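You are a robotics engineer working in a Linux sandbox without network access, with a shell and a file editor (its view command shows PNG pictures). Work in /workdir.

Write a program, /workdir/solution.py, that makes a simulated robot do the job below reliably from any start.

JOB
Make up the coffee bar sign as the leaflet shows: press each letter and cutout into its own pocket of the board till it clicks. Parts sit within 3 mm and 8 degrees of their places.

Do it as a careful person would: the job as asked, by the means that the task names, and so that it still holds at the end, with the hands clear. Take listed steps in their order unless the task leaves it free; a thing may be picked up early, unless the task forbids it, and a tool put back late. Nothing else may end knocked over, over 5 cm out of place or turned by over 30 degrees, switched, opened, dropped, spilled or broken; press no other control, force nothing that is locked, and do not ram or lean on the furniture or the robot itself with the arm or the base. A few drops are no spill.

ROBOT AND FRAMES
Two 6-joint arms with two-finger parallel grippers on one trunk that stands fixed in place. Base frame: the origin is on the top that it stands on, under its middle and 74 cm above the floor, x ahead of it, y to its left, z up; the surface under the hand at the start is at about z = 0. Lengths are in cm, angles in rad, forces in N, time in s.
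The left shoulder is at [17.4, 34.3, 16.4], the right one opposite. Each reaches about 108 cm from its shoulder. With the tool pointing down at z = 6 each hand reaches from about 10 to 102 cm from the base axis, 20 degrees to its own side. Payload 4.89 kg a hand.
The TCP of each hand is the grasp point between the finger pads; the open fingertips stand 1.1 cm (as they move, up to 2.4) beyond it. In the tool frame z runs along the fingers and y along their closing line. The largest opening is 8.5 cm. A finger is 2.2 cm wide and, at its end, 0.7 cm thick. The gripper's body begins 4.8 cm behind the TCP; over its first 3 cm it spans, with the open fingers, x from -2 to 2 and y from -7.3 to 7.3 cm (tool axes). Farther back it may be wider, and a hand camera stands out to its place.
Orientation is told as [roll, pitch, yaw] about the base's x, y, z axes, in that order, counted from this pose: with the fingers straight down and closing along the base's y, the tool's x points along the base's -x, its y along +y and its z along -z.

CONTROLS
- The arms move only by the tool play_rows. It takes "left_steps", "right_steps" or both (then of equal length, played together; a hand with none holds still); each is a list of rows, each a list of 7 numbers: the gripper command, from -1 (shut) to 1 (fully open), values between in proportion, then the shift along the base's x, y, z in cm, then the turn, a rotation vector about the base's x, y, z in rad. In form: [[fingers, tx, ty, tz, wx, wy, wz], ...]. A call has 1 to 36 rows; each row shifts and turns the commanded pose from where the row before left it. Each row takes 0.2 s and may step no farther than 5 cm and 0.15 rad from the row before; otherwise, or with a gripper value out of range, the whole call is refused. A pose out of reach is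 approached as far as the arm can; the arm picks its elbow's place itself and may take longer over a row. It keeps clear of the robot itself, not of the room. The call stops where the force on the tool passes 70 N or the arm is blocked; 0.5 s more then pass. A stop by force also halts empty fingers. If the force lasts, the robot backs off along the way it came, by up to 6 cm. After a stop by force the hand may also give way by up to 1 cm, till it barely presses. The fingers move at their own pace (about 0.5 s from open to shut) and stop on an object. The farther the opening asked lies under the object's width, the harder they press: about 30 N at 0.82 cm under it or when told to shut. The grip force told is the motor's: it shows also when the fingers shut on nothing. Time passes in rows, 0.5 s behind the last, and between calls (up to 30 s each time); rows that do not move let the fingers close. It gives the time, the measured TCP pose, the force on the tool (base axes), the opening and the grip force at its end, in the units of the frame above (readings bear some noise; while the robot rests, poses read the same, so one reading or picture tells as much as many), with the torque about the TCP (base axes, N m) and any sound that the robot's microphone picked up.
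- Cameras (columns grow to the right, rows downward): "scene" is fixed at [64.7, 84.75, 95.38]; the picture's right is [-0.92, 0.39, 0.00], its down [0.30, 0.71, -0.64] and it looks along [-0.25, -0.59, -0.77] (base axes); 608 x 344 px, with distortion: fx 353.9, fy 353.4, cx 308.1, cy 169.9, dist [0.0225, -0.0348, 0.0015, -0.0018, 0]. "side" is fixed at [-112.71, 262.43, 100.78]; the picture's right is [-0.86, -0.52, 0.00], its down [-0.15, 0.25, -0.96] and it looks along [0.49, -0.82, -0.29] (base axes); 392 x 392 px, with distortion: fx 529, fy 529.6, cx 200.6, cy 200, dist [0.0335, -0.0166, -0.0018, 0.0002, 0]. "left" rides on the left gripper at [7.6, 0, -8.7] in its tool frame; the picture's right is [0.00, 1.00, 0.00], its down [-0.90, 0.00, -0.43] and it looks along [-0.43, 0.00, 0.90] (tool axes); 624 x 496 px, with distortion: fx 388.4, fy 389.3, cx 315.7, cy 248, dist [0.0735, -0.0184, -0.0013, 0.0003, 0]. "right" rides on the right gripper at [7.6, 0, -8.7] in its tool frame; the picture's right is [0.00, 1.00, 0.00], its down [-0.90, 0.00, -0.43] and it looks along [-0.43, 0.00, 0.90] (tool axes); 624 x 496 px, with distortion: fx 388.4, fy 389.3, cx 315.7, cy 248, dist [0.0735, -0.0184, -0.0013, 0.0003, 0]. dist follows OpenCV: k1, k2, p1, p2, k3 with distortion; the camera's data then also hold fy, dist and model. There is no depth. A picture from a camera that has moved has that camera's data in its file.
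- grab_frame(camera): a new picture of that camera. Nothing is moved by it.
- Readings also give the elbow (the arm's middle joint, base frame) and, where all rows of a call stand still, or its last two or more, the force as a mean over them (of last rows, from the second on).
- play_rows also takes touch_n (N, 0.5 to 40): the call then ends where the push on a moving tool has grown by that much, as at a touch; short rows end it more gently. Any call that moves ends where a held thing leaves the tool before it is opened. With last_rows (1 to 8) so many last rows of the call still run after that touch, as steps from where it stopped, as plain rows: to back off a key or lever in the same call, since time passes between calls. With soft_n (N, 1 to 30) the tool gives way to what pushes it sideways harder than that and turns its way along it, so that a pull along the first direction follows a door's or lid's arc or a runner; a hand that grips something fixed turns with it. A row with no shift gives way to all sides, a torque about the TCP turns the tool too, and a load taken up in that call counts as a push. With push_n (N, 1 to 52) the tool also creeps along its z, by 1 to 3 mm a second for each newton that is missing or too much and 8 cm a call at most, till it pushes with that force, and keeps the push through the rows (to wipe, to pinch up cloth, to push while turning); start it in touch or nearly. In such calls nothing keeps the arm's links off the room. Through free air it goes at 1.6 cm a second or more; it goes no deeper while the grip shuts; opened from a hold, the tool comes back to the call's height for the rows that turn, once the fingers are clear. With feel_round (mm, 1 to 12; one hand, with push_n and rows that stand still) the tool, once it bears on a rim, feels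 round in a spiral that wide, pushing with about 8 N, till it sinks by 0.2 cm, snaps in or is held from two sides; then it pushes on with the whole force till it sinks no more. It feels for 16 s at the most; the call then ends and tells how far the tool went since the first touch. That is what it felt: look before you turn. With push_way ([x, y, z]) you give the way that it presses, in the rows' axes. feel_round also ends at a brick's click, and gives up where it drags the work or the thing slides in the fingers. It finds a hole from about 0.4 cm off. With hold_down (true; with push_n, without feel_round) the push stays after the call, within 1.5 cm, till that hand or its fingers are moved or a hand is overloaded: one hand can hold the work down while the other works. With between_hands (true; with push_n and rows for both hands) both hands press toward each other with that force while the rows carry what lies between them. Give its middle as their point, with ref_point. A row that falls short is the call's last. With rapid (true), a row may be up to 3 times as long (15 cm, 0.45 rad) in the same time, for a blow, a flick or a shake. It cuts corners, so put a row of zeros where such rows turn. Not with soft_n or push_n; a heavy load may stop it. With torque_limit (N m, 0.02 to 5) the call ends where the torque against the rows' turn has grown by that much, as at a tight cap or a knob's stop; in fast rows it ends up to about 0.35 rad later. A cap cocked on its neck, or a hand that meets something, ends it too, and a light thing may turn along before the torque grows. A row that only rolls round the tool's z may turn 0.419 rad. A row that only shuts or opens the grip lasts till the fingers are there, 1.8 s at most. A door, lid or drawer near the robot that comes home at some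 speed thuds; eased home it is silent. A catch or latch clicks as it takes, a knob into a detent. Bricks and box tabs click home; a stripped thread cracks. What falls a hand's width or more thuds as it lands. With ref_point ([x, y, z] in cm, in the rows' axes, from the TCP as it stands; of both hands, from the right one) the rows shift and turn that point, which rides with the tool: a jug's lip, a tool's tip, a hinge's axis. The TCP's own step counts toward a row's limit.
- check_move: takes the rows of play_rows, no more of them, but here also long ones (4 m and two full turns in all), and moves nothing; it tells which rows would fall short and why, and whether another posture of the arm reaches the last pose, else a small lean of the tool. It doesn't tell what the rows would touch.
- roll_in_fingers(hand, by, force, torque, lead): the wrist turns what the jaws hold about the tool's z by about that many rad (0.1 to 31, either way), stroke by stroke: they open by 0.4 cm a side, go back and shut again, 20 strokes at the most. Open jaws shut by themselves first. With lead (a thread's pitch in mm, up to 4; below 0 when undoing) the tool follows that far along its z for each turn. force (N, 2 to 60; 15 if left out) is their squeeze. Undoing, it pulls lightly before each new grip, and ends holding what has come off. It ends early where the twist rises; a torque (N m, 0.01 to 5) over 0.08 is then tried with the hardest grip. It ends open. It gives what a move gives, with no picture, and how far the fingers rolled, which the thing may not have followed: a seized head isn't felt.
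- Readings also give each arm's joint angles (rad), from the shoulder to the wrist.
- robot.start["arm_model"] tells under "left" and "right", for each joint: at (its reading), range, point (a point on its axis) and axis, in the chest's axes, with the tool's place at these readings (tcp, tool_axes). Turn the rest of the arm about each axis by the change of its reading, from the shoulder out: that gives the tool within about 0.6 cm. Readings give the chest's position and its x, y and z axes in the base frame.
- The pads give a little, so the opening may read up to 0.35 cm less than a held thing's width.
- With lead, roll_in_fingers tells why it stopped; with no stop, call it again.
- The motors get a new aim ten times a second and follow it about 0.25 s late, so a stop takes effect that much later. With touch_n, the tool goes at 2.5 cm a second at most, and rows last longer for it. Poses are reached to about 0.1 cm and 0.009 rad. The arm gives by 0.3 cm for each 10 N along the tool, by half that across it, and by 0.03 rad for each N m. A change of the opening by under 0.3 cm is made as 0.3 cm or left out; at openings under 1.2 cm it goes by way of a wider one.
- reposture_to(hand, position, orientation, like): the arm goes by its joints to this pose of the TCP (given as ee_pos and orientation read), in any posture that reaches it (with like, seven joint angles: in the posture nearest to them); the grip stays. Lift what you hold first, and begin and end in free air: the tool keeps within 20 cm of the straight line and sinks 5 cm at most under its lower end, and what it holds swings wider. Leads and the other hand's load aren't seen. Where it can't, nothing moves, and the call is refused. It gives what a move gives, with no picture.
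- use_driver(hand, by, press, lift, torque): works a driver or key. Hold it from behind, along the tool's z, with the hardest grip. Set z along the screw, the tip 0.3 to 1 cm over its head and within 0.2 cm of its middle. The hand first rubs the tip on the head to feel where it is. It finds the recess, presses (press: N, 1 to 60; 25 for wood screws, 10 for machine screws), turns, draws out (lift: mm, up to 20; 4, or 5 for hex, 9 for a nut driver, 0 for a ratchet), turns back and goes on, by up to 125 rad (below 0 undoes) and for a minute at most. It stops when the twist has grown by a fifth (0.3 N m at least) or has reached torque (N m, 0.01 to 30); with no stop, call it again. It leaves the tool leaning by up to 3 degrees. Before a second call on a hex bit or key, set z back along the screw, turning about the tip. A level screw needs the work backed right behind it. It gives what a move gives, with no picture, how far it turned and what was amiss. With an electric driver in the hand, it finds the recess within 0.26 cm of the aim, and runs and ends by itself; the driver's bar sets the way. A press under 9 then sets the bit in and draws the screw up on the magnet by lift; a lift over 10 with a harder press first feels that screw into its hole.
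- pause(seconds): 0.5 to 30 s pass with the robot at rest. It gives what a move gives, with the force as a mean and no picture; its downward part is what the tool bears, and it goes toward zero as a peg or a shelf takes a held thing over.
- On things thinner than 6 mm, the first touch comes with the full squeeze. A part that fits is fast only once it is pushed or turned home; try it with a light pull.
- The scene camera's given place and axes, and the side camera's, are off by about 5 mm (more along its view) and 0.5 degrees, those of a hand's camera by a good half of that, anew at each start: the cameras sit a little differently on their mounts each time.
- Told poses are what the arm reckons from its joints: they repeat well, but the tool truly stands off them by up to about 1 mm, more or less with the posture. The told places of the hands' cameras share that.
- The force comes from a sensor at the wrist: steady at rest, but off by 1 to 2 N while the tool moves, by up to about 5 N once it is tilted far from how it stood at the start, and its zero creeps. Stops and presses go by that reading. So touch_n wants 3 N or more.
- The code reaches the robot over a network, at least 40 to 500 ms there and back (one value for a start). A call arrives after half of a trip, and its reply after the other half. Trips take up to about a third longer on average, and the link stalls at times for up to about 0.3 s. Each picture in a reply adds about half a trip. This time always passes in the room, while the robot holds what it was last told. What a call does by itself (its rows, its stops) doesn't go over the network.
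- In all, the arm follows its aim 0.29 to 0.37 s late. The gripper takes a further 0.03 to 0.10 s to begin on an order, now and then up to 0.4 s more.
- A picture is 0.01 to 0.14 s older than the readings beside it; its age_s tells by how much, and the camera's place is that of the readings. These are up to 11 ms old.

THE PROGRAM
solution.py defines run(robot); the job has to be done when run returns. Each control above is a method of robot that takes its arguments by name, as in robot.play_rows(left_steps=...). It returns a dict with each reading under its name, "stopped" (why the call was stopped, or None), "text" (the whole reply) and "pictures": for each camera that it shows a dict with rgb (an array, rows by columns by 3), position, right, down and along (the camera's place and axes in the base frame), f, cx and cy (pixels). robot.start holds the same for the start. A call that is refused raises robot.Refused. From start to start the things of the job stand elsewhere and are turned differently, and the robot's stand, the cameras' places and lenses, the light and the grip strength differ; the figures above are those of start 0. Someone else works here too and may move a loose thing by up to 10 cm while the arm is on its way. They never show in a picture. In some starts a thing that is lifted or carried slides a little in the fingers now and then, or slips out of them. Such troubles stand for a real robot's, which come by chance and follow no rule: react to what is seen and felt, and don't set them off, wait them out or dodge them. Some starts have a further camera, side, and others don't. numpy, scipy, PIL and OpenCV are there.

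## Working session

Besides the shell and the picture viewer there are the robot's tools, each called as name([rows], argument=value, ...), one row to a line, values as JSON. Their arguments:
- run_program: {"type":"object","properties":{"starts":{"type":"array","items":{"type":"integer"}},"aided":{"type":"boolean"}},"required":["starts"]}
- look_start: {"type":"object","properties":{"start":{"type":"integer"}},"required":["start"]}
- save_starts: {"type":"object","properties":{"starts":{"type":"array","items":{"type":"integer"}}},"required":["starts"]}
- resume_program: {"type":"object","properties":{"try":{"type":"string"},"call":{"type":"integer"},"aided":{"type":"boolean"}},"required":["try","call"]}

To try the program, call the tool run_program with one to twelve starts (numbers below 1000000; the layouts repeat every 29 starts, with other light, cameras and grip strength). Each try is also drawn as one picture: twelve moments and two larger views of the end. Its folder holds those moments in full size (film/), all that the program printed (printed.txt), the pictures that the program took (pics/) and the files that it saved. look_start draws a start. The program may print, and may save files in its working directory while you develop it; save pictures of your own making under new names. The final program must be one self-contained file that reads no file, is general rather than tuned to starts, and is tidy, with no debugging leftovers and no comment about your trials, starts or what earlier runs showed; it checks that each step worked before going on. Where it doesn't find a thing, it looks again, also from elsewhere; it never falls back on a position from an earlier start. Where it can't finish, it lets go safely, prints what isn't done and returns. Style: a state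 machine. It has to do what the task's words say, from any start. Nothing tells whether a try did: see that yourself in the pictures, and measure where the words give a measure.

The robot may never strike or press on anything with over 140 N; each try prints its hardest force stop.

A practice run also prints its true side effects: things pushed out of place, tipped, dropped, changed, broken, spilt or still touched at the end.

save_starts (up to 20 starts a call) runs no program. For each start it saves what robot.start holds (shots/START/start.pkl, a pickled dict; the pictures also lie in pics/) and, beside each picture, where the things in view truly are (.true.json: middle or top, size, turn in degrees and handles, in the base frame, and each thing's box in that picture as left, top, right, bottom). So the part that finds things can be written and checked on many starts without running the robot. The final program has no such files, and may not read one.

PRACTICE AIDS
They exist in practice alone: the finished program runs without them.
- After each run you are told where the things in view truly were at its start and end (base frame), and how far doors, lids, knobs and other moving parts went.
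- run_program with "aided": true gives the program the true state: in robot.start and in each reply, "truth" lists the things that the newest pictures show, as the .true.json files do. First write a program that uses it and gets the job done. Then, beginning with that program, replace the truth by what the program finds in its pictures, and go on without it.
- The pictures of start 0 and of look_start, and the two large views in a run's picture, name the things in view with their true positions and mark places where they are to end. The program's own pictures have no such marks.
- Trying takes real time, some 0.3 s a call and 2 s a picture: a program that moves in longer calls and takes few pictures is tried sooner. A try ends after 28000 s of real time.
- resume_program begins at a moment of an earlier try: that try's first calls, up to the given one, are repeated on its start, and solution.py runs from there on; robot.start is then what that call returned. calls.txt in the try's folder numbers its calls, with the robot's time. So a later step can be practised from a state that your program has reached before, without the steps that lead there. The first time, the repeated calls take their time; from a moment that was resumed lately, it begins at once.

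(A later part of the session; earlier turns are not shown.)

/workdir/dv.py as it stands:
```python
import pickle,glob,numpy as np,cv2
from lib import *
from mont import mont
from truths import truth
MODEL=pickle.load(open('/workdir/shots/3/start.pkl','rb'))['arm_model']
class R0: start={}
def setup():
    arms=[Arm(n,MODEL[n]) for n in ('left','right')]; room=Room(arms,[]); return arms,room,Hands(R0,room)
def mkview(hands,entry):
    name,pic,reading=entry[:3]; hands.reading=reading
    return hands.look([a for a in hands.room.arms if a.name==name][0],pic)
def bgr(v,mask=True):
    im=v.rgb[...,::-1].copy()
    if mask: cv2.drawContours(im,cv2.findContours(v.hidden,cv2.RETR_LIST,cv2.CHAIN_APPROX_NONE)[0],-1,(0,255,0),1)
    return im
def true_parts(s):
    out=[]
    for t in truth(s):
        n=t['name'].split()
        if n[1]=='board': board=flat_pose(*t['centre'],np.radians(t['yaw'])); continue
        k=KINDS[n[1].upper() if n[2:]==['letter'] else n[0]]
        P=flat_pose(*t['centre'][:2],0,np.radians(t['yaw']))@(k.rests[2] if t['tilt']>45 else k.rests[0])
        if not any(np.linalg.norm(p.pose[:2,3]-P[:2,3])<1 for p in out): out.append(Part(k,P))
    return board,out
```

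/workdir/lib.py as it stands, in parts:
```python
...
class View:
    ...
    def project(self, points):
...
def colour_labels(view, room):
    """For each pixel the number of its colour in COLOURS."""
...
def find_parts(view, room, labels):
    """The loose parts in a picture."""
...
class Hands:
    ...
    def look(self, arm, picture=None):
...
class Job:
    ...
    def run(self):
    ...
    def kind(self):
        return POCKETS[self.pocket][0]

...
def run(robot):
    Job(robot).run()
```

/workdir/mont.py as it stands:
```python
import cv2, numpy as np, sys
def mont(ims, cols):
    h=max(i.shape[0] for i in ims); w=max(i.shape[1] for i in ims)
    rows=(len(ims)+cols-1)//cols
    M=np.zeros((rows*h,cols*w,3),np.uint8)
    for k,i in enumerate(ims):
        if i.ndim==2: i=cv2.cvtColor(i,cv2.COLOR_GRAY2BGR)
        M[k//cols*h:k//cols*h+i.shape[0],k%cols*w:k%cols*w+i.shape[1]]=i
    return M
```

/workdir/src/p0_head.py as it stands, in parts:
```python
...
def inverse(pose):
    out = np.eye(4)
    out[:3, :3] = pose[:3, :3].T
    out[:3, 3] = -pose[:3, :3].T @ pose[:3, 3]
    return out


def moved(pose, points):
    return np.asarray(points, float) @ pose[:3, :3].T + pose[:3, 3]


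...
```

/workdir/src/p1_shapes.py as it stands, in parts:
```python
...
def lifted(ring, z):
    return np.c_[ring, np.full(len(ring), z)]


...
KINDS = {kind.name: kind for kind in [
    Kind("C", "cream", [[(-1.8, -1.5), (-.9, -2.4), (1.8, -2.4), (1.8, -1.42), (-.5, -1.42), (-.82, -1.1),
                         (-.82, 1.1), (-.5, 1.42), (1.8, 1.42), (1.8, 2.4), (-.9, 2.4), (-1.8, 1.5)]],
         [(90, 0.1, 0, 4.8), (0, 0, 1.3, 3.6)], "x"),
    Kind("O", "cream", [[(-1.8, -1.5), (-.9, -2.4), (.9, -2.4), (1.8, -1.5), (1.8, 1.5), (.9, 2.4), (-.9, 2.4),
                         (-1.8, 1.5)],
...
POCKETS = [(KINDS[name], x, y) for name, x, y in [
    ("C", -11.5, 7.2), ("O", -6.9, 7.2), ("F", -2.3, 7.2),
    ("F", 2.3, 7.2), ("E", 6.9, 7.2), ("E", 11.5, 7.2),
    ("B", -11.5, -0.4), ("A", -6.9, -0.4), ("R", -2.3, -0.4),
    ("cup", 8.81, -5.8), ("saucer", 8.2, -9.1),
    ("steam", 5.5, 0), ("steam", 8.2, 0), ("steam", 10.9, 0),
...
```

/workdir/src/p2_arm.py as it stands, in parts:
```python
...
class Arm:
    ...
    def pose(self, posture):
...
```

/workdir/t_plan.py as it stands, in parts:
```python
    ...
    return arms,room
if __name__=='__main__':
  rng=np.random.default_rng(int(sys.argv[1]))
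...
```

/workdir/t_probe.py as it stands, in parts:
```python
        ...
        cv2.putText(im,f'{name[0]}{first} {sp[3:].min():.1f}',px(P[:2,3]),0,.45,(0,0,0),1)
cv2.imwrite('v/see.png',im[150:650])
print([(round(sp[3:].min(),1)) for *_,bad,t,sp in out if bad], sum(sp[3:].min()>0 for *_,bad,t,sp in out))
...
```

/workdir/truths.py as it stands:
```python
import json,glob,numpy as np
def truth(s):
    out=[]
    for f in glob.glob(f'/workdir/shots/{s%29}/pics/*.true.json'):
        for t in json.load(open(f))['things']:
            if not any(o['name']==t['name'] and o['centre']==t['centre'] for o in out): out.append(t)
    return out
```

run_program(starts=[133,127,126,116])

```text
start 133: the program ran to its end; ended at 981 s after 570 calls; force stops 0; side effects: none; picture: runs/014_start133/film.png
truly, at the start (base frame, cm): sign board middle [18.5, -0.6, 0.9], turned 92.0 degrees; cream c letter middle [37.1, 26.6, 1.0], turned -117.0 degrees; cream f letter middle [57.7, -24.7, 1.0], turned -146.0 degrees; cream f letter middle [39.6, 19.3, 1.0], turned 120.0 degrees; cream e letter middle [36.9, 5.4, 1.0], turned 101.0 degrees; cream e letter middle [1.5, 14.1, 1.0], turned 34.0 degrees; yellow b letter middle [25.8, -22.7, 1.0], turned 121.0 degrees; yellow a letter middle [48.5, -51.7, 1.0], turned 84.0 degrees; yellow r letter middle [20.5, -34.7, 1.0], turned 173.0 degrees; cup cutout middle [26.1, 41.1, 1.0], turned 26.0 degrees; saucer cutout middle [19.3, 23.0, 0.6], turned -21.0 degrees; steam cutout middle [42.2, -46.6, 1.0], turned -91.0 degrees; steam cutout middle [26.2, -49.1, 1.0], turned 66.0 degrees; steam cutout middle [34.2, -2.9, 1.0], turned -42.0 degrees; bean cutout middle [8.8, 29.0, 1.0], turned 32.0 degrees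; bean cutout middle [39.1, -25.2, 1.0], turned 66.0 degrees
truly, at the end (base frame, cm): sign board middle [18.2, -0.4, 0.9], turned 91.0 degrees; cream c letter middle [11.3, -12.1, 2.3], turned 91.0 degrees; cream o letter middle [11.2, -7.5, 2.3], turned -88.0 degrees; cream f letter middle [11.0, 1.7, 2.3], turned 91.0 degrees; cream f letter middle [11.1, -2.9, 2.3], turned 91.0 degrees; cream e letter middle [10.8, 6.3, 2.3], turned 91.0 degrees; cream e letter middle [10.7, 10.9, 2.3], turned 91.0 degrees; yellow b letter middle [18.9, -11.9, 2.3], turned 91.0 degrees; yellow a letter middle [18.8, -7.3, 2.3], turned 92.0 degrees; yellow r letter middle [18.7, -2.7, 2.3], turned 92.0 degrees; cup cutout middle [23.8, 8.5, 2.3], turned 91.0 degrees; saucer cutout middle [27.1, 8.0, 2.3], turned 92.0 degrees; steam cutout middle [18.0, 7.8, 2.3], turned -88.0 degrees; steam cutout middle [17.9, 10.5, 2.3], turned 92.0 degrees; steam cutout middle [18.1, 5.1, 2.3], turned -88.0 degrees; bean cutout middle [25.6, -4.2, 2.3], turned 91.0 degrees
t=616 #71 steam: the part has slid too far in the fingers
t=638 #75 steam: the part has slid too far in the fingers
t=660 #79 steam: the part has slid too far in the fingers
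t=765 #92 bean: the part has slid too far in the fingers
t=790 #97 bean: the part has slid too far in the fingers
t=859 #107 bean: the part has slid too far in the fingers
t=882 #111 bean: the part has slid too far in the fingers
t=904 #115 bean: the part has slid too far in the fingers
t=929 #120 bean: the part has slid too far in the fingers
16 of 16 parts are seated.
robot time 980.6 pictures 126 cpu 59

start 127: the program ran to its end; ended at 979 s after 634 calls; force stops 1, the hardest at 70 N; side effects: none; picture: runs/014_start127/film.png
truly, at the start (base frame, cm): sign board middle [22.0, 16.8, 0.9], turned 180.0 degrees; cream c letter middle [35.4, 61.3, 1.0], turned -28.0 degrees; cream o letter middle [41.2, -0.8, 1.0], turned 48.0 degrees; cream f letter middle [48.6, -12.2, 1.0], turned 135.0 degrees; cream f letter middle [12.7, 56.2, 1.0], turned -12.0 degrees; cream e letter middle [30.6, 52.5, 1.0], turned -101.0 degrees; cream e letter middle [21.5, 38.1, 1.0], turned -154.0 degrees; yellow b letter middle [34.4, -11.6, 1.0], turned -93.0 degrees; yellow a letter middle [28.9, -25.7, 1.0], turned 66.0 degrees; yellow r letter middle [17.4, -1.1, 1.0], turned -160.0 degrees; cup cutout middle [42.9, 43.3, 1.0], turned -91.0 degrees; saucer cutout middle [39.8, 34.2, 0.6], turned -124.0 degrees; steam cutout middle [8.8, -6.2, 1.0], turned -84.0 degrees; steam cutout middle [26.1, 0.7, 1.0], turned -61.0 degrees; steam cutout middle [21.6, 71.2, 1.0], turned -30.0 degrees; bean cutout middle [47.3, 68.4, 1.0], turned -72.0 degrees
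truly, at the end (base frame, cm): sign board middle [21.6, 16.7, 0.9], turned 179.0 degrees; cream c letter middle [33.0, 9.4, 2.3], turned 180.0 degrees; cream o letter middle [28.4, 9.4, 2.3], turned -1.0 degrees; cream f letter middle [23.8, 9.5, 2.3], turned 179.0 degrees; cream f letter middle [19.2, 9.6, 2.3], turned 179.0 degrees; cream e letter middle [14.6, 9.6, 2.3], turned 179.0 degrees; cream e letter middle [10.0, 9.7, 2.3], turned 180.0 degrees; yellow b letter middle [33.1, 17.0, 2.3], turned 179.0 degrees; yellow a letter middle [28.5, 17.0, 2.3], turned 179.0 degrees; yellow r letter middle [23.9, 17.1, 2.3], turned 179.0 degrees; cup cutout middle [12.9, 22.6, 2.3], turned 179.0 degrees; saucer cutout middle [13.6, 25.9, 2.3], turned -1.0 degrees; steam cutout middle [13.9, 16.3, 2.5], turned 74.0 degrees; steam cutout middle [16.0, 16.8, 2.4], turned -1.0 degrees; steam cutout middle [17.5, 22.0, 2.5], turned 137.0 degrees; bean cutout middle [25.7, 24.0, 2.3], turned 179.0 degrees
t=414 #52 saucer: the part slipped from the fingers
t=503 #62 saucer: the part did not click
t=505 #63 saucer: no hand can bring the part to its pocket
t=507 #64 saucer: no hand can bring the part to its pocket
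t=509 #65 saucer: no hand can bring the part to its pocket
t=512 #66 saucer: no hand can bring the part to its pocket
t=514 #67 saucer: no hand can bring the part to its pocket
t=560 #72 steam: the part slipped from the fingers
t=625 #79 steam: no hand can bring the part to its pocket
t=635 #80 steam: no hand can bring the part to its pocket
t=648 #81 steam: no hand can bring the part to its pocket
t=707 #92 steam: the part could not be made out
t=742 #102 steam: the part could not be made out
t=775 #112 steam: the part could not be made out
t=811 #122 steam: the part could not be made out
t=831 #125 bean: the part has slid too far in the fingers
t=880 #132 bean: the part has slid too far in the fingers
t=929 #140 steam: no hand can press the part home
t=943 #144 steam: no hand can press the part home
t=956 #148 steam: no hand can press the part home
t=970 #152 steam: no hand can press the part home
Not done: the saucer of pocket 11; no hand can bring the part to its pocket.
Not done: the steam of pocket 14; the part could not be made out.
14 of 16 parts are seated.
robot time 978.9 pictures 152 cpu 159

start 126: the program ran to its end; ended at 1059 s after 820 calls; force stops 0; side effects: none; picture: runs/014_start126/film.png
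truly, at the start (base frame, cm): sign board middle [31.0, -17.9, 0.9], turned -2.0 degrees; cream c letter middle [45.7, 30.6, 1.0], turned -38.0 degrees; cream o letter middle [36.1, -37.8, 1.0], turned 78.0 degrees; cream f letter middle [26.3, -59.3, 1.0], turned 164.0 degrees; cream f letter middle [57.9, 18.6, 1.0], turned 85.0 degrees; cream e letter middle [45.7, 3.3, 1.0], turned 85.0 degrees; cream e letter middle [19.5, 14.1, 1.0], turned -48.0 degrees; yellow b letter middle [50.5, -54.2, 1.0], turned 39.0 degrees; yellow a letter middle [27.0, -47.1, 1.0], turned -162.0 degrees; yellow r letter middle [18.1, -65.2, 1.0], turned 62.0 degrees; cup cutout middle [29.7, 22.5, 1.0], turned 50.0 degrees; saucer cutout middle [50.6, 10.8, 0.6], turned 150.0 degrees; steam cutout middle [37.7, -69.7, 1.0], turned 30.0 degrees; steam cutout middle [11.9, -54.2, 1.0], turned -162.0 degrees; steam cutout middle [38.7, 0.2, 1.0], turned -104.0 degrees; bean cutout middle [21.2, -1.0, 1.0], turned -43.0 degrees
truly, at the end (base frame, cm): sign board middle [30.9, -17.9, 0.9], turned -2.0 degrees; cream c letter middle [19.6, -10.3, 2.3], turned -2.0 degrees; cream o letter middle [24.2, -10.5, 2.3], turned -2.0 degrees; cream f letter middle [33.4, -10.8, 2.3], turned -3.0 degrees; cream f letter middle [28.8, -10.6, 2.3], turned -2.0 degrees; cream e letter middle [42.6, -11.1, 2.3], turned -2.0 degrees; cream e letter middle [38.0, -10.9, 2.3], turned -2.0 degrees; yellow b letter middle [19.3, -17.9, 2.3], turned -2.0 degrees; yellow a letter middle [23.9, -18.1, 2.3], turned -2.0 degrees; yellow r letter middle [28.5, -18.2, 2.3], turned -2.0 degrees; cup cutout middle [39.4, -24.0, 2.3], turned -1.0 degrees; saucer cutout middle [38.7, -27.3, 2.3], turned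 -2.0 degrees; steam cutout middle [39.0, -18.2, 2.3], turned 178.0 degrees; steam cutout middle [11.9, -54.2, 1.0], turned -162.0 degrees; steam cutout middle [36.3, -18.1, 2.3], turned 178.0 degrees; bean cutout middle [20.6, -24.8, 2.3], turned -2.0 degrees
t=542 #71 saucer: the part could not be made out
t=595 #83 saucer: the part could not be made out
t=614 #86 saucer: the part slipped from the fingers
t=804 #117 steam: the part could not be made out
t=834 #127 steam: the part could not be made out
t=862 #137 steam: the part could not be made out
t=891 #147 steam: the part could not be made out
t=920 #157 steam: the part could not be made out
t=948 #167 steam: the part could not be made out
t=976 #177 steam: the part could not be made out
Not done: the steam of pocket 14; the part could not be made out.
15 of 16 parts are seated.
robot time 1059.0 pictures 186 cpu 113

start 116: the program ran to its end; ended at 815 s after 526 calls; force stops 0; side effects: none; picture: runs/014_start116/film.png
truly, at the start (base frame, cm): sign board middle [34.6, 18.8, 0.9], turned -83.0 degrees; cream c letter middle [15.8, 50.8, 1.0], turned -8.0 degrees; cream o letter middle [31.5, -9.8, 1.0], turned 111.0 degrees; cream f letter middle [33.6, -24.5, 1.0], turned -135.0 degrees; cream f letter middle [52.3, 52.4, 1.0], turned 144.0 degrees; cream e letter middle [27.1, 42.8, 1.0], turned 17.0 degrees; cream e letter middle [34.4, 57.8, 1.0], turned -4.0 degrees; yellow b letter middle [50.6, -10.4, 1.0], turned -167.0 degrees; yellow a letter middle [16.7, -5.9, 1.0], turned 107.0 degrees; yellow r letter middle [20.4, -17.2, 1.0], turned -151.0 degrees; cup cutout middle [26.9, 53.6, 1.0], turned -119.0 degrees; saucer cutout middle [60.2, 36.5, 0.6], turned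 143.0 degrees; steam cutout middle [41.5, -28.3, 1.0], turned 156.0 degrees; steam cutout middle [41.5, -14.4, 1.0], turned 156.0 degrees; steam cutout middle [53.9, 38.7, 1.0], turned -56.0 degrees; bean cutout middle [54.5, 28.1, 1.0], turned -18.0 degrees
truly, at the end (base frame, cm): sign board middle [35.1, 19.3, 0.9], turned -86.0 degrees; cream c letter middle [41.5, 31.2, 2.3], turned -86.0 degrees; cream o letter middle [41.8, 26.7, 2.3], turned 94.0 degrees; cream f letter middle [42.1, 22.1, 2.3], turned -86.0 degrees; cream f letter middle [42.4, 17.5, 2.3], turned -86.0 degrees; cream e letter middle [43.0, 8.3, 2.3], turned -86.0 degrees; cream e letter middle [42.7, 12.9, 2.3], turned -86.0 degrees; yellow b letter middle [33.9, 30.7, 2.3], turned -86.0 degrees; yellow a letter middle [34.2, 26.1, 2.3], turned -87.0 degrees; yellow r letter middle [34.5, 21.5, 2.3], turned -85.0 degrees; cup cutout middle [29.9, 10.1, 2.3], turned -86.0 degrees; saucer cutout middle [48.2, 48.7, 0.6], turned -180.0 degrees; steam cutout middle [35.8, 8.4, 2.3], turned 94.0 degrees; steam cutout middle [35.6, 11.1, 2.3], turned 94.0 degrees; steam cutout middle [35.4, 13.8, 2.3], turned -87.0 degrees; bean cutout middle [27.5, 22.8, 2.4], turned -85.0 degrees
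t=468 #63 saucer: the part slipped from the fingers
t=501 #69 saucer: the part slipped from the fingers
t=516 #72 saucer: the part slipped from the fingers
t=532 #75 saucer: the part slipped from the fingers
t=570 #82 saucer: the part slipped from the fingers
t=585 #85 saucer: the part slipped from the fingers
t=653 #96 saucer: the part slipped from the fingers
t=789 #112 bean: the part slipped from the fingers
t=793 #113 bean: no hand can bring the part to its pocket
t=794 #114 bean: no hand can bring the part to its pocket
t=796 #115 bean: no hand can bring the part to its pocket
t=798 #116 bean: no hand can bring the part to its pocket
t=799 #117 bean: no hand can bring the part to its pocket
t=801 #118 bean: no hand can bring the part to its pocket
Not done: the saucer of pocket 11; the part slipped from the fingers.
Not done: the bean of pocket 16; no hand can bring the part to its pocket.
14 of 16 parts are seated.
robot time 815.1 pictures 120 cpu 73
```

```bash
cd /workdir && cat > sv.py <<'E'
from dv import *
import sys
_c={}
def shots(run):
    if run not in _c: _c[run]=pickle.load(open(glob.glob(f'/workdir/runs/{run}*/shots.pkl')[0],'rb'))
    return _c[run]
def load(run,n):
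    e=shots(run)[n-1]; arms,room,hands=setup(); arm=[a for a in arms if a.name==e['arm']][0]
    room.board,room.leaflet,room.filled,room.fallen=e['board'],e['leaflet'],set(e['filled']),{KINDS[k] for k in e['fallen']}
    hands.mounts[arm]=e['mount']; hands.whites[arm]=e['white']; hands.reading=e['reading']
    v=hands.look(arm,{**e['pic'],'rgb':cv2.imdecode(e['pic']['rgb'],1)})
    return e,room,hands,arm,v
def draw(im,v,kind,pose,col=(255,0,255)):
    top=np.sign(moved(inverse(pose),v.eye)[2])
    for ring in kind.rings:
        for z in (top,-top)[:1+(abs(pose[2,2])<.5)]:
            cv2.polylines(im,[np.int32(v.project(moved(pose,lifted(ring,kind.half*z)))*16)],True,col,1,cv2.LINE_AA,4)
def label(im,t): cv2.putText(im,t,(5,18),0,.6,(0,255,255),2); return im
if __name__=='__main__':
    ims=[]
    for a in sys.argv[1:]:
        if ':' in a: run,a=a.split(':')
        e,room,hands,arm,v=load(run,int(a)); im=bgr(v,False)
        if e['held'] is not None: draw(im,v,POCKETS[e['pocket']][0],hands.pose(arm)@e['held'],(0,255,0))
        else:
            for p in find_parts(v,room,colour_labels(v,room)): draw(im,v,p.kind,p.pose); print(a,p.kind.name,round(p.quality,2),p.pose[:3,3].round(1),p.pose[2,:3].round(1))
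        ims.append(label(im,f"{run[-3:]} #{a} {e['state']}"))
    M=mont(ims,3 if len(ims)!=4 else 2); s=min(1,1500/M.shape[1]); cv2.imwrite('v/see.png',cv2.resize(M,None,fx=s,fy=s,interpolation=cv2.INTER_AREA))
E
cat > lg.sh <<'E'
#!/bin/bash
# lg.sh run from-look to-look
awk -v a="look #$2 " -v b="look #$3 " 'index($0,a){p=1} index($0,b){p=0} p' /workdir/runs/$1*/log.txt | sed 's/stopped in row/STOP/; s/ (\(left\|right\) hand)//; s/the force on the tool changed.*/touch/; s/cpu=[0-9]*//; s/, /,/g' | cut -c1-${4:-170}
E
chmod +x lg.sh; ./lg.sh 014_start133 70 73; echo; ./lg.sh 014_start116 60 70
```

```text
   look #70 right
      near fit [-0.01,-0.052,-0.013,-0.013,0.001,0.003] 0.87 56
   play r n=1  t=610.1 at [42.21,-46.69,3.22] F=[0.4,0.3,0.4] op=3.64  
carry [12 steam] 
   play r n=3  t=611.6 at [42.17,-46.67,7.81] F=[0.3,0.1,-0.6] op=3.64  
   play r n=16  t=615.7 at [17.99,7.66,7.61] F=[0.4,0.0,-0.1] op=3.64  
align [12 steam] 
   look #71 right
      near fit [0.038,-0.068,0.022,0.003,-0.003,-0.054] 0.48 29
      fit_held [0.293,0.026,-0.527,0.007,0.033,0.004]
      fit_board [-0.008,-0.052,-0.001,-0.0,-0.002,-0.002] 0.89 303
!!! SETBACK steam the part has slid too far in the fingers
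put_aside [12 steam] 
carry [12 steam] 
   play r n=6  t=618.5 at [39.1,5.12,7.15] F=[0.3,0.1,-0.3] op=3.64  
set_down [12 steam] 
   look #72 right
      near fit [-0.082,0.035,-0.0,-0.007,0.0,-0.029] 0.47 25
      fit_held [-0.327,-0.023,0.585,-0.008,-0.04,-0.004]
      note_parts 
   play r n=14 {'touch_n': 4} t=623.1 at [39.02,5.4,3.24] F=[0.6,0.1,0.8] op=3.64 STOP 14: touch
   play r n=1  t=624.4 at [39.02,5.4,3.23] F=[0.8,0.1,0.1] op=4.45  
   play r n=2  t=625.6 at [39.0,5.42,6.68] F=[0.1,-0.1,-0.7] op=4.45  
approach [12 steam] 
   play r n=2  t=627.5 at [38.95,5.39,10.16] F=[-0.1,0.5,-0.6] op=5.43  

   look #60 left
      near fit [0.053,0.033,-0.032,-0.015,-0.001,-0.012] 0.87 75
      fit_held [-0.033,-0.053,0.032,0.001,0.015,0.012]
      note_parts 
   play l n=15 {'touch_n': 4} t=447.4 at [47.99,48.77,2.86] F=[0.2,0.5,1.9] op=5.6  
   play l n=1  t=448.5 at [47.98,48.75,2.77] F=[-0.3,0.6,0.4] op=6.44  
   play l n=2  t=449.7 at [47.98,48.75,6.34] F=[0.5,0.9,-0.9] op=6.44  
approach [10 saucer] 
   play l n=29  t=457.5 at [48.07,47.36,9.34] F=[-2.3,4.0,0.8] op=7.44  
   look #61 left
      note_parts saucer:0.69@[48.0,48.6]z[0.0,1.0,0.0,0.5]
approach [10 saucer] 
   play l n=9  t=461.7 at [48.02,48.56,9.88] F=[0.0,0.3,-0.2] op=7.44  
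   look #62 left
      note_parts steam:0.85@[54.0,38.7] saucer:0.81@[48.1,48.7]z[0.0,1.0,0.0,0.5]
approach [10 saucer] 
take [10 saucer]  w=5.6 op=7.4 pocket=None tilt=0
   play l n=15 {'touch_n': 6} t=466.5 at [48.09,48.65,2.89] F=[0.0,0.2,-0.4] op=7.44  
   look #63 left
      near fit [-0.008,-0.039,-0.024,-0.007,-0.001,0.001] 0.77 69
   play l n=1  t=468.4 at [48.06,48.63,2.94] F=[-0.8,0.2,3.6] op=1.2  
lost_hold [10 saucer] 
!!! SETBACK saucer the part slipped from the fingers
   play l n=1  t=469.7 at [48.06,48.63,2.81] F=[-0.2,0.2,0.1] op=7.44  
   play l n=3  t=471.1 at [48.0,48.6,6.83] F=[0.2,0.8,-0.4] op=7.44  
   play l n=5  t=472.8 at [48.58,49.74,21.01] F=[0.0,0.2,-0.7] op=8.52  
   look #64 left
      note_parts steam:0.91@[53.9,38.7] saucer:0.68@[49.6,48.6]z[0.0,1.0,0.0,0.5]
choose [10 saucer] 
approach [10 saucer] 
   play l n=4  t=476.5 at [49.59,48.6,9.86] F=[-0.6,0.7,0.3] op=7.44  
   look #65 left
      note_parts steam:0.89@[54.0,38.7] saucer:0.81@[49.6,48.6]z[0.0,1.0,0.0,0.5]
approach [10 saucer] 
take [10 saucer]  w=5.6 op=7.4 pocket=None tilt=0
   play l n=16 {'touch_n': 6} t=481.7 at [49.69,48.62,2.85] F=[0.2,0.3,0.1] op=7.44  
   look #66 left
      near fit [-0.014,-0.063,-0.019,-0.011,-0.001,-0.0] 0.78 70
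   play l n=1  t=483.6 at [49.69,48.61,2.86] F=[0.1,0.4,0.5] op=5.6  
carry [10 saucer] 
   play l n=3  t=484.9 at [49.7,48.6,7.54] F=[-0.1,0.9,-0.1] op=5.6  
   play l n=2  t=486.1 at [47.99,48.86,7.37] F=[0.1,0.2,-0.4] op=5.6  
set_down [10 saucer] 
   look #67 left
      near fit [0.129,-0.102,-0.104,0.046,-0.001,-0.002] 0.85 72
      fit_held [-0.102,0.129,0.104,-0.001,0.046,0.002]
      note_parts 
   play l n=15 {'touch_n': 4} t=490.2 at [47.95,49.12,2.86] F=[0.3,0.4,0.8] op=5.6 STOP 15: touch
   play l n=1  t=491.3 at [47.95,49.12,2.85] F=[0.2,0.3,0.1] op=6.48  
   play l n=2  t=492.6 at [47.9,49.08,6.31] F=[0.1,0.6,-0.3] op=6.48  
approach [10 saucer] 
   play l n=2  t=494.8 at [48.0,48.93,9.7] F=[0.4,0.3,-0.3] op=7.48  
   look #68 left
      note_parts steam:0.86@[54.0,38.7] saucer:0.82@[48.0,49.1]z[0.0,1.0,0.0,0.5]
approach [10 saucer] 
take [10 saucer]  w=5.6 op=7.4 pocket=None tilt=0
   play l n=15 {'touch_n': 6} t=499.9 at [48.1,49.02,2.93] F=[-0.1,0.3,0.0] op=7.44  
   look #69 left
      near fit [-0.029,-0.061,-0.006,-0.008,-0.001,-0.001] 0.77 68
   play l n=1  t=501.4 at [48.08,49.08,3.68] F=[-2.7,-0.7,18.7] op=3.04  
lost_hold [10 saucer] 
!!! SETBACK saucer the part slipped from the fingers
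   play l n=1  t=503.3 at [48.05,49.11,3.6] F=[0.3,0.9,-0.2] op=7.44  
   play l n=2  t=504.4 at [48.11,49.1,6.9] F=[0.4,0.4,-0.5] op=7.44  
   play l n=5  t=506.2 at [48.45,50.06,21.02] F=[0.0,-0.2,-0.7] op=8.52  
```

```bash
cd /workdir && python sv.py 014_start133:70 71 92 014_start116:63 67 69; ./lg.sh 014_start116 56 60
```

```text
70 steam 0.83 [ 42.2 -46.7   0.9] [-0.  0.  1.]
63 saucer 0.74 [48.  48.6  0.5] [-0.  1. -0.]
69 saucer 0.74 [48.  49.   0.5] [0. 1. 0.]
   look #56 left
      near fit [0.024,0.106,-0.055,-0.014,0.0,-0.0] 0.94 83
   play l n=1  t=423.4 at [48.02,49.34,2.85] F=[0.0,0.3,0.2] op=5.6  
carry [10 saucer] 
   play l n=3  t=424.7 at [48.0,49.31,7.58] F=[-0.1,0.8,-0.5] op=5.6  
   play l n=2  t=425.8 at [48.03,48.92,7.38] F=[0.7,0.6,-0.3] op=5.6  
set_down [10 saucer] 
   look #57 left
      near fit [0.041,-0.001,-0.058,-0.025,-0.001,0.003] 0.88 78
      fit_held [0.001,-0.041,0.058,0.001,0.025,-0.003]
      note_parts 
   play l n=15 {'touch_n': 4} t=429.8 at [47.88,48.73,2.88] F=[-0.1,0.5,0.3] op=5.6 STOP 15: touch
   play l n=1  t=430.9 at [47.88,48.73,2.87] F=[-0.4,0.3,-0.2] op=6.44  
   play l n=2  t=432.0 at [47.88,48.77,6.3] F=[-0.1,0.5,-0.4] op=6.48  
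approach [10 saucer] 
   play l n=2  t=434.2 at [47.92,48.77,9.76] F=[0.7,0.6,-0.4] op=7.48  
   look #58 left
      note_parts saucer:0.85@[47.9,48.8]z[-0.0,1.0,0.0,0.5]
approach [10 saucer] 
take [10 saucer]  w=5.6 op=7.4 pocket=None tilt=0
   play l n=14 {'touch_n': 6} t=438.9 at [47.93,48.82,2.84] F=[-0.4,0.7,0.4] op=7.44  
   look #59 left
      near fit [0.022,0.088,-0.065,-0.018,-0.0,-0.0] 0.91 81
   play l n=1  t=440.9 at [47.93,48.82,2.84] F=[-0.8,0.5,0.3] op=5.6  
carry [10 saucer] 
   play l n=3  t=442.2 at [47.87,48.77,7.58] F=[0.3,0.6,-0.5] op=5.6  
   play l n=2  t=443.4 at [48.03,48.89,7.34] F=[-0.1,0.1,-0.7] op=5.6  
set_down [10 saucer] 
```

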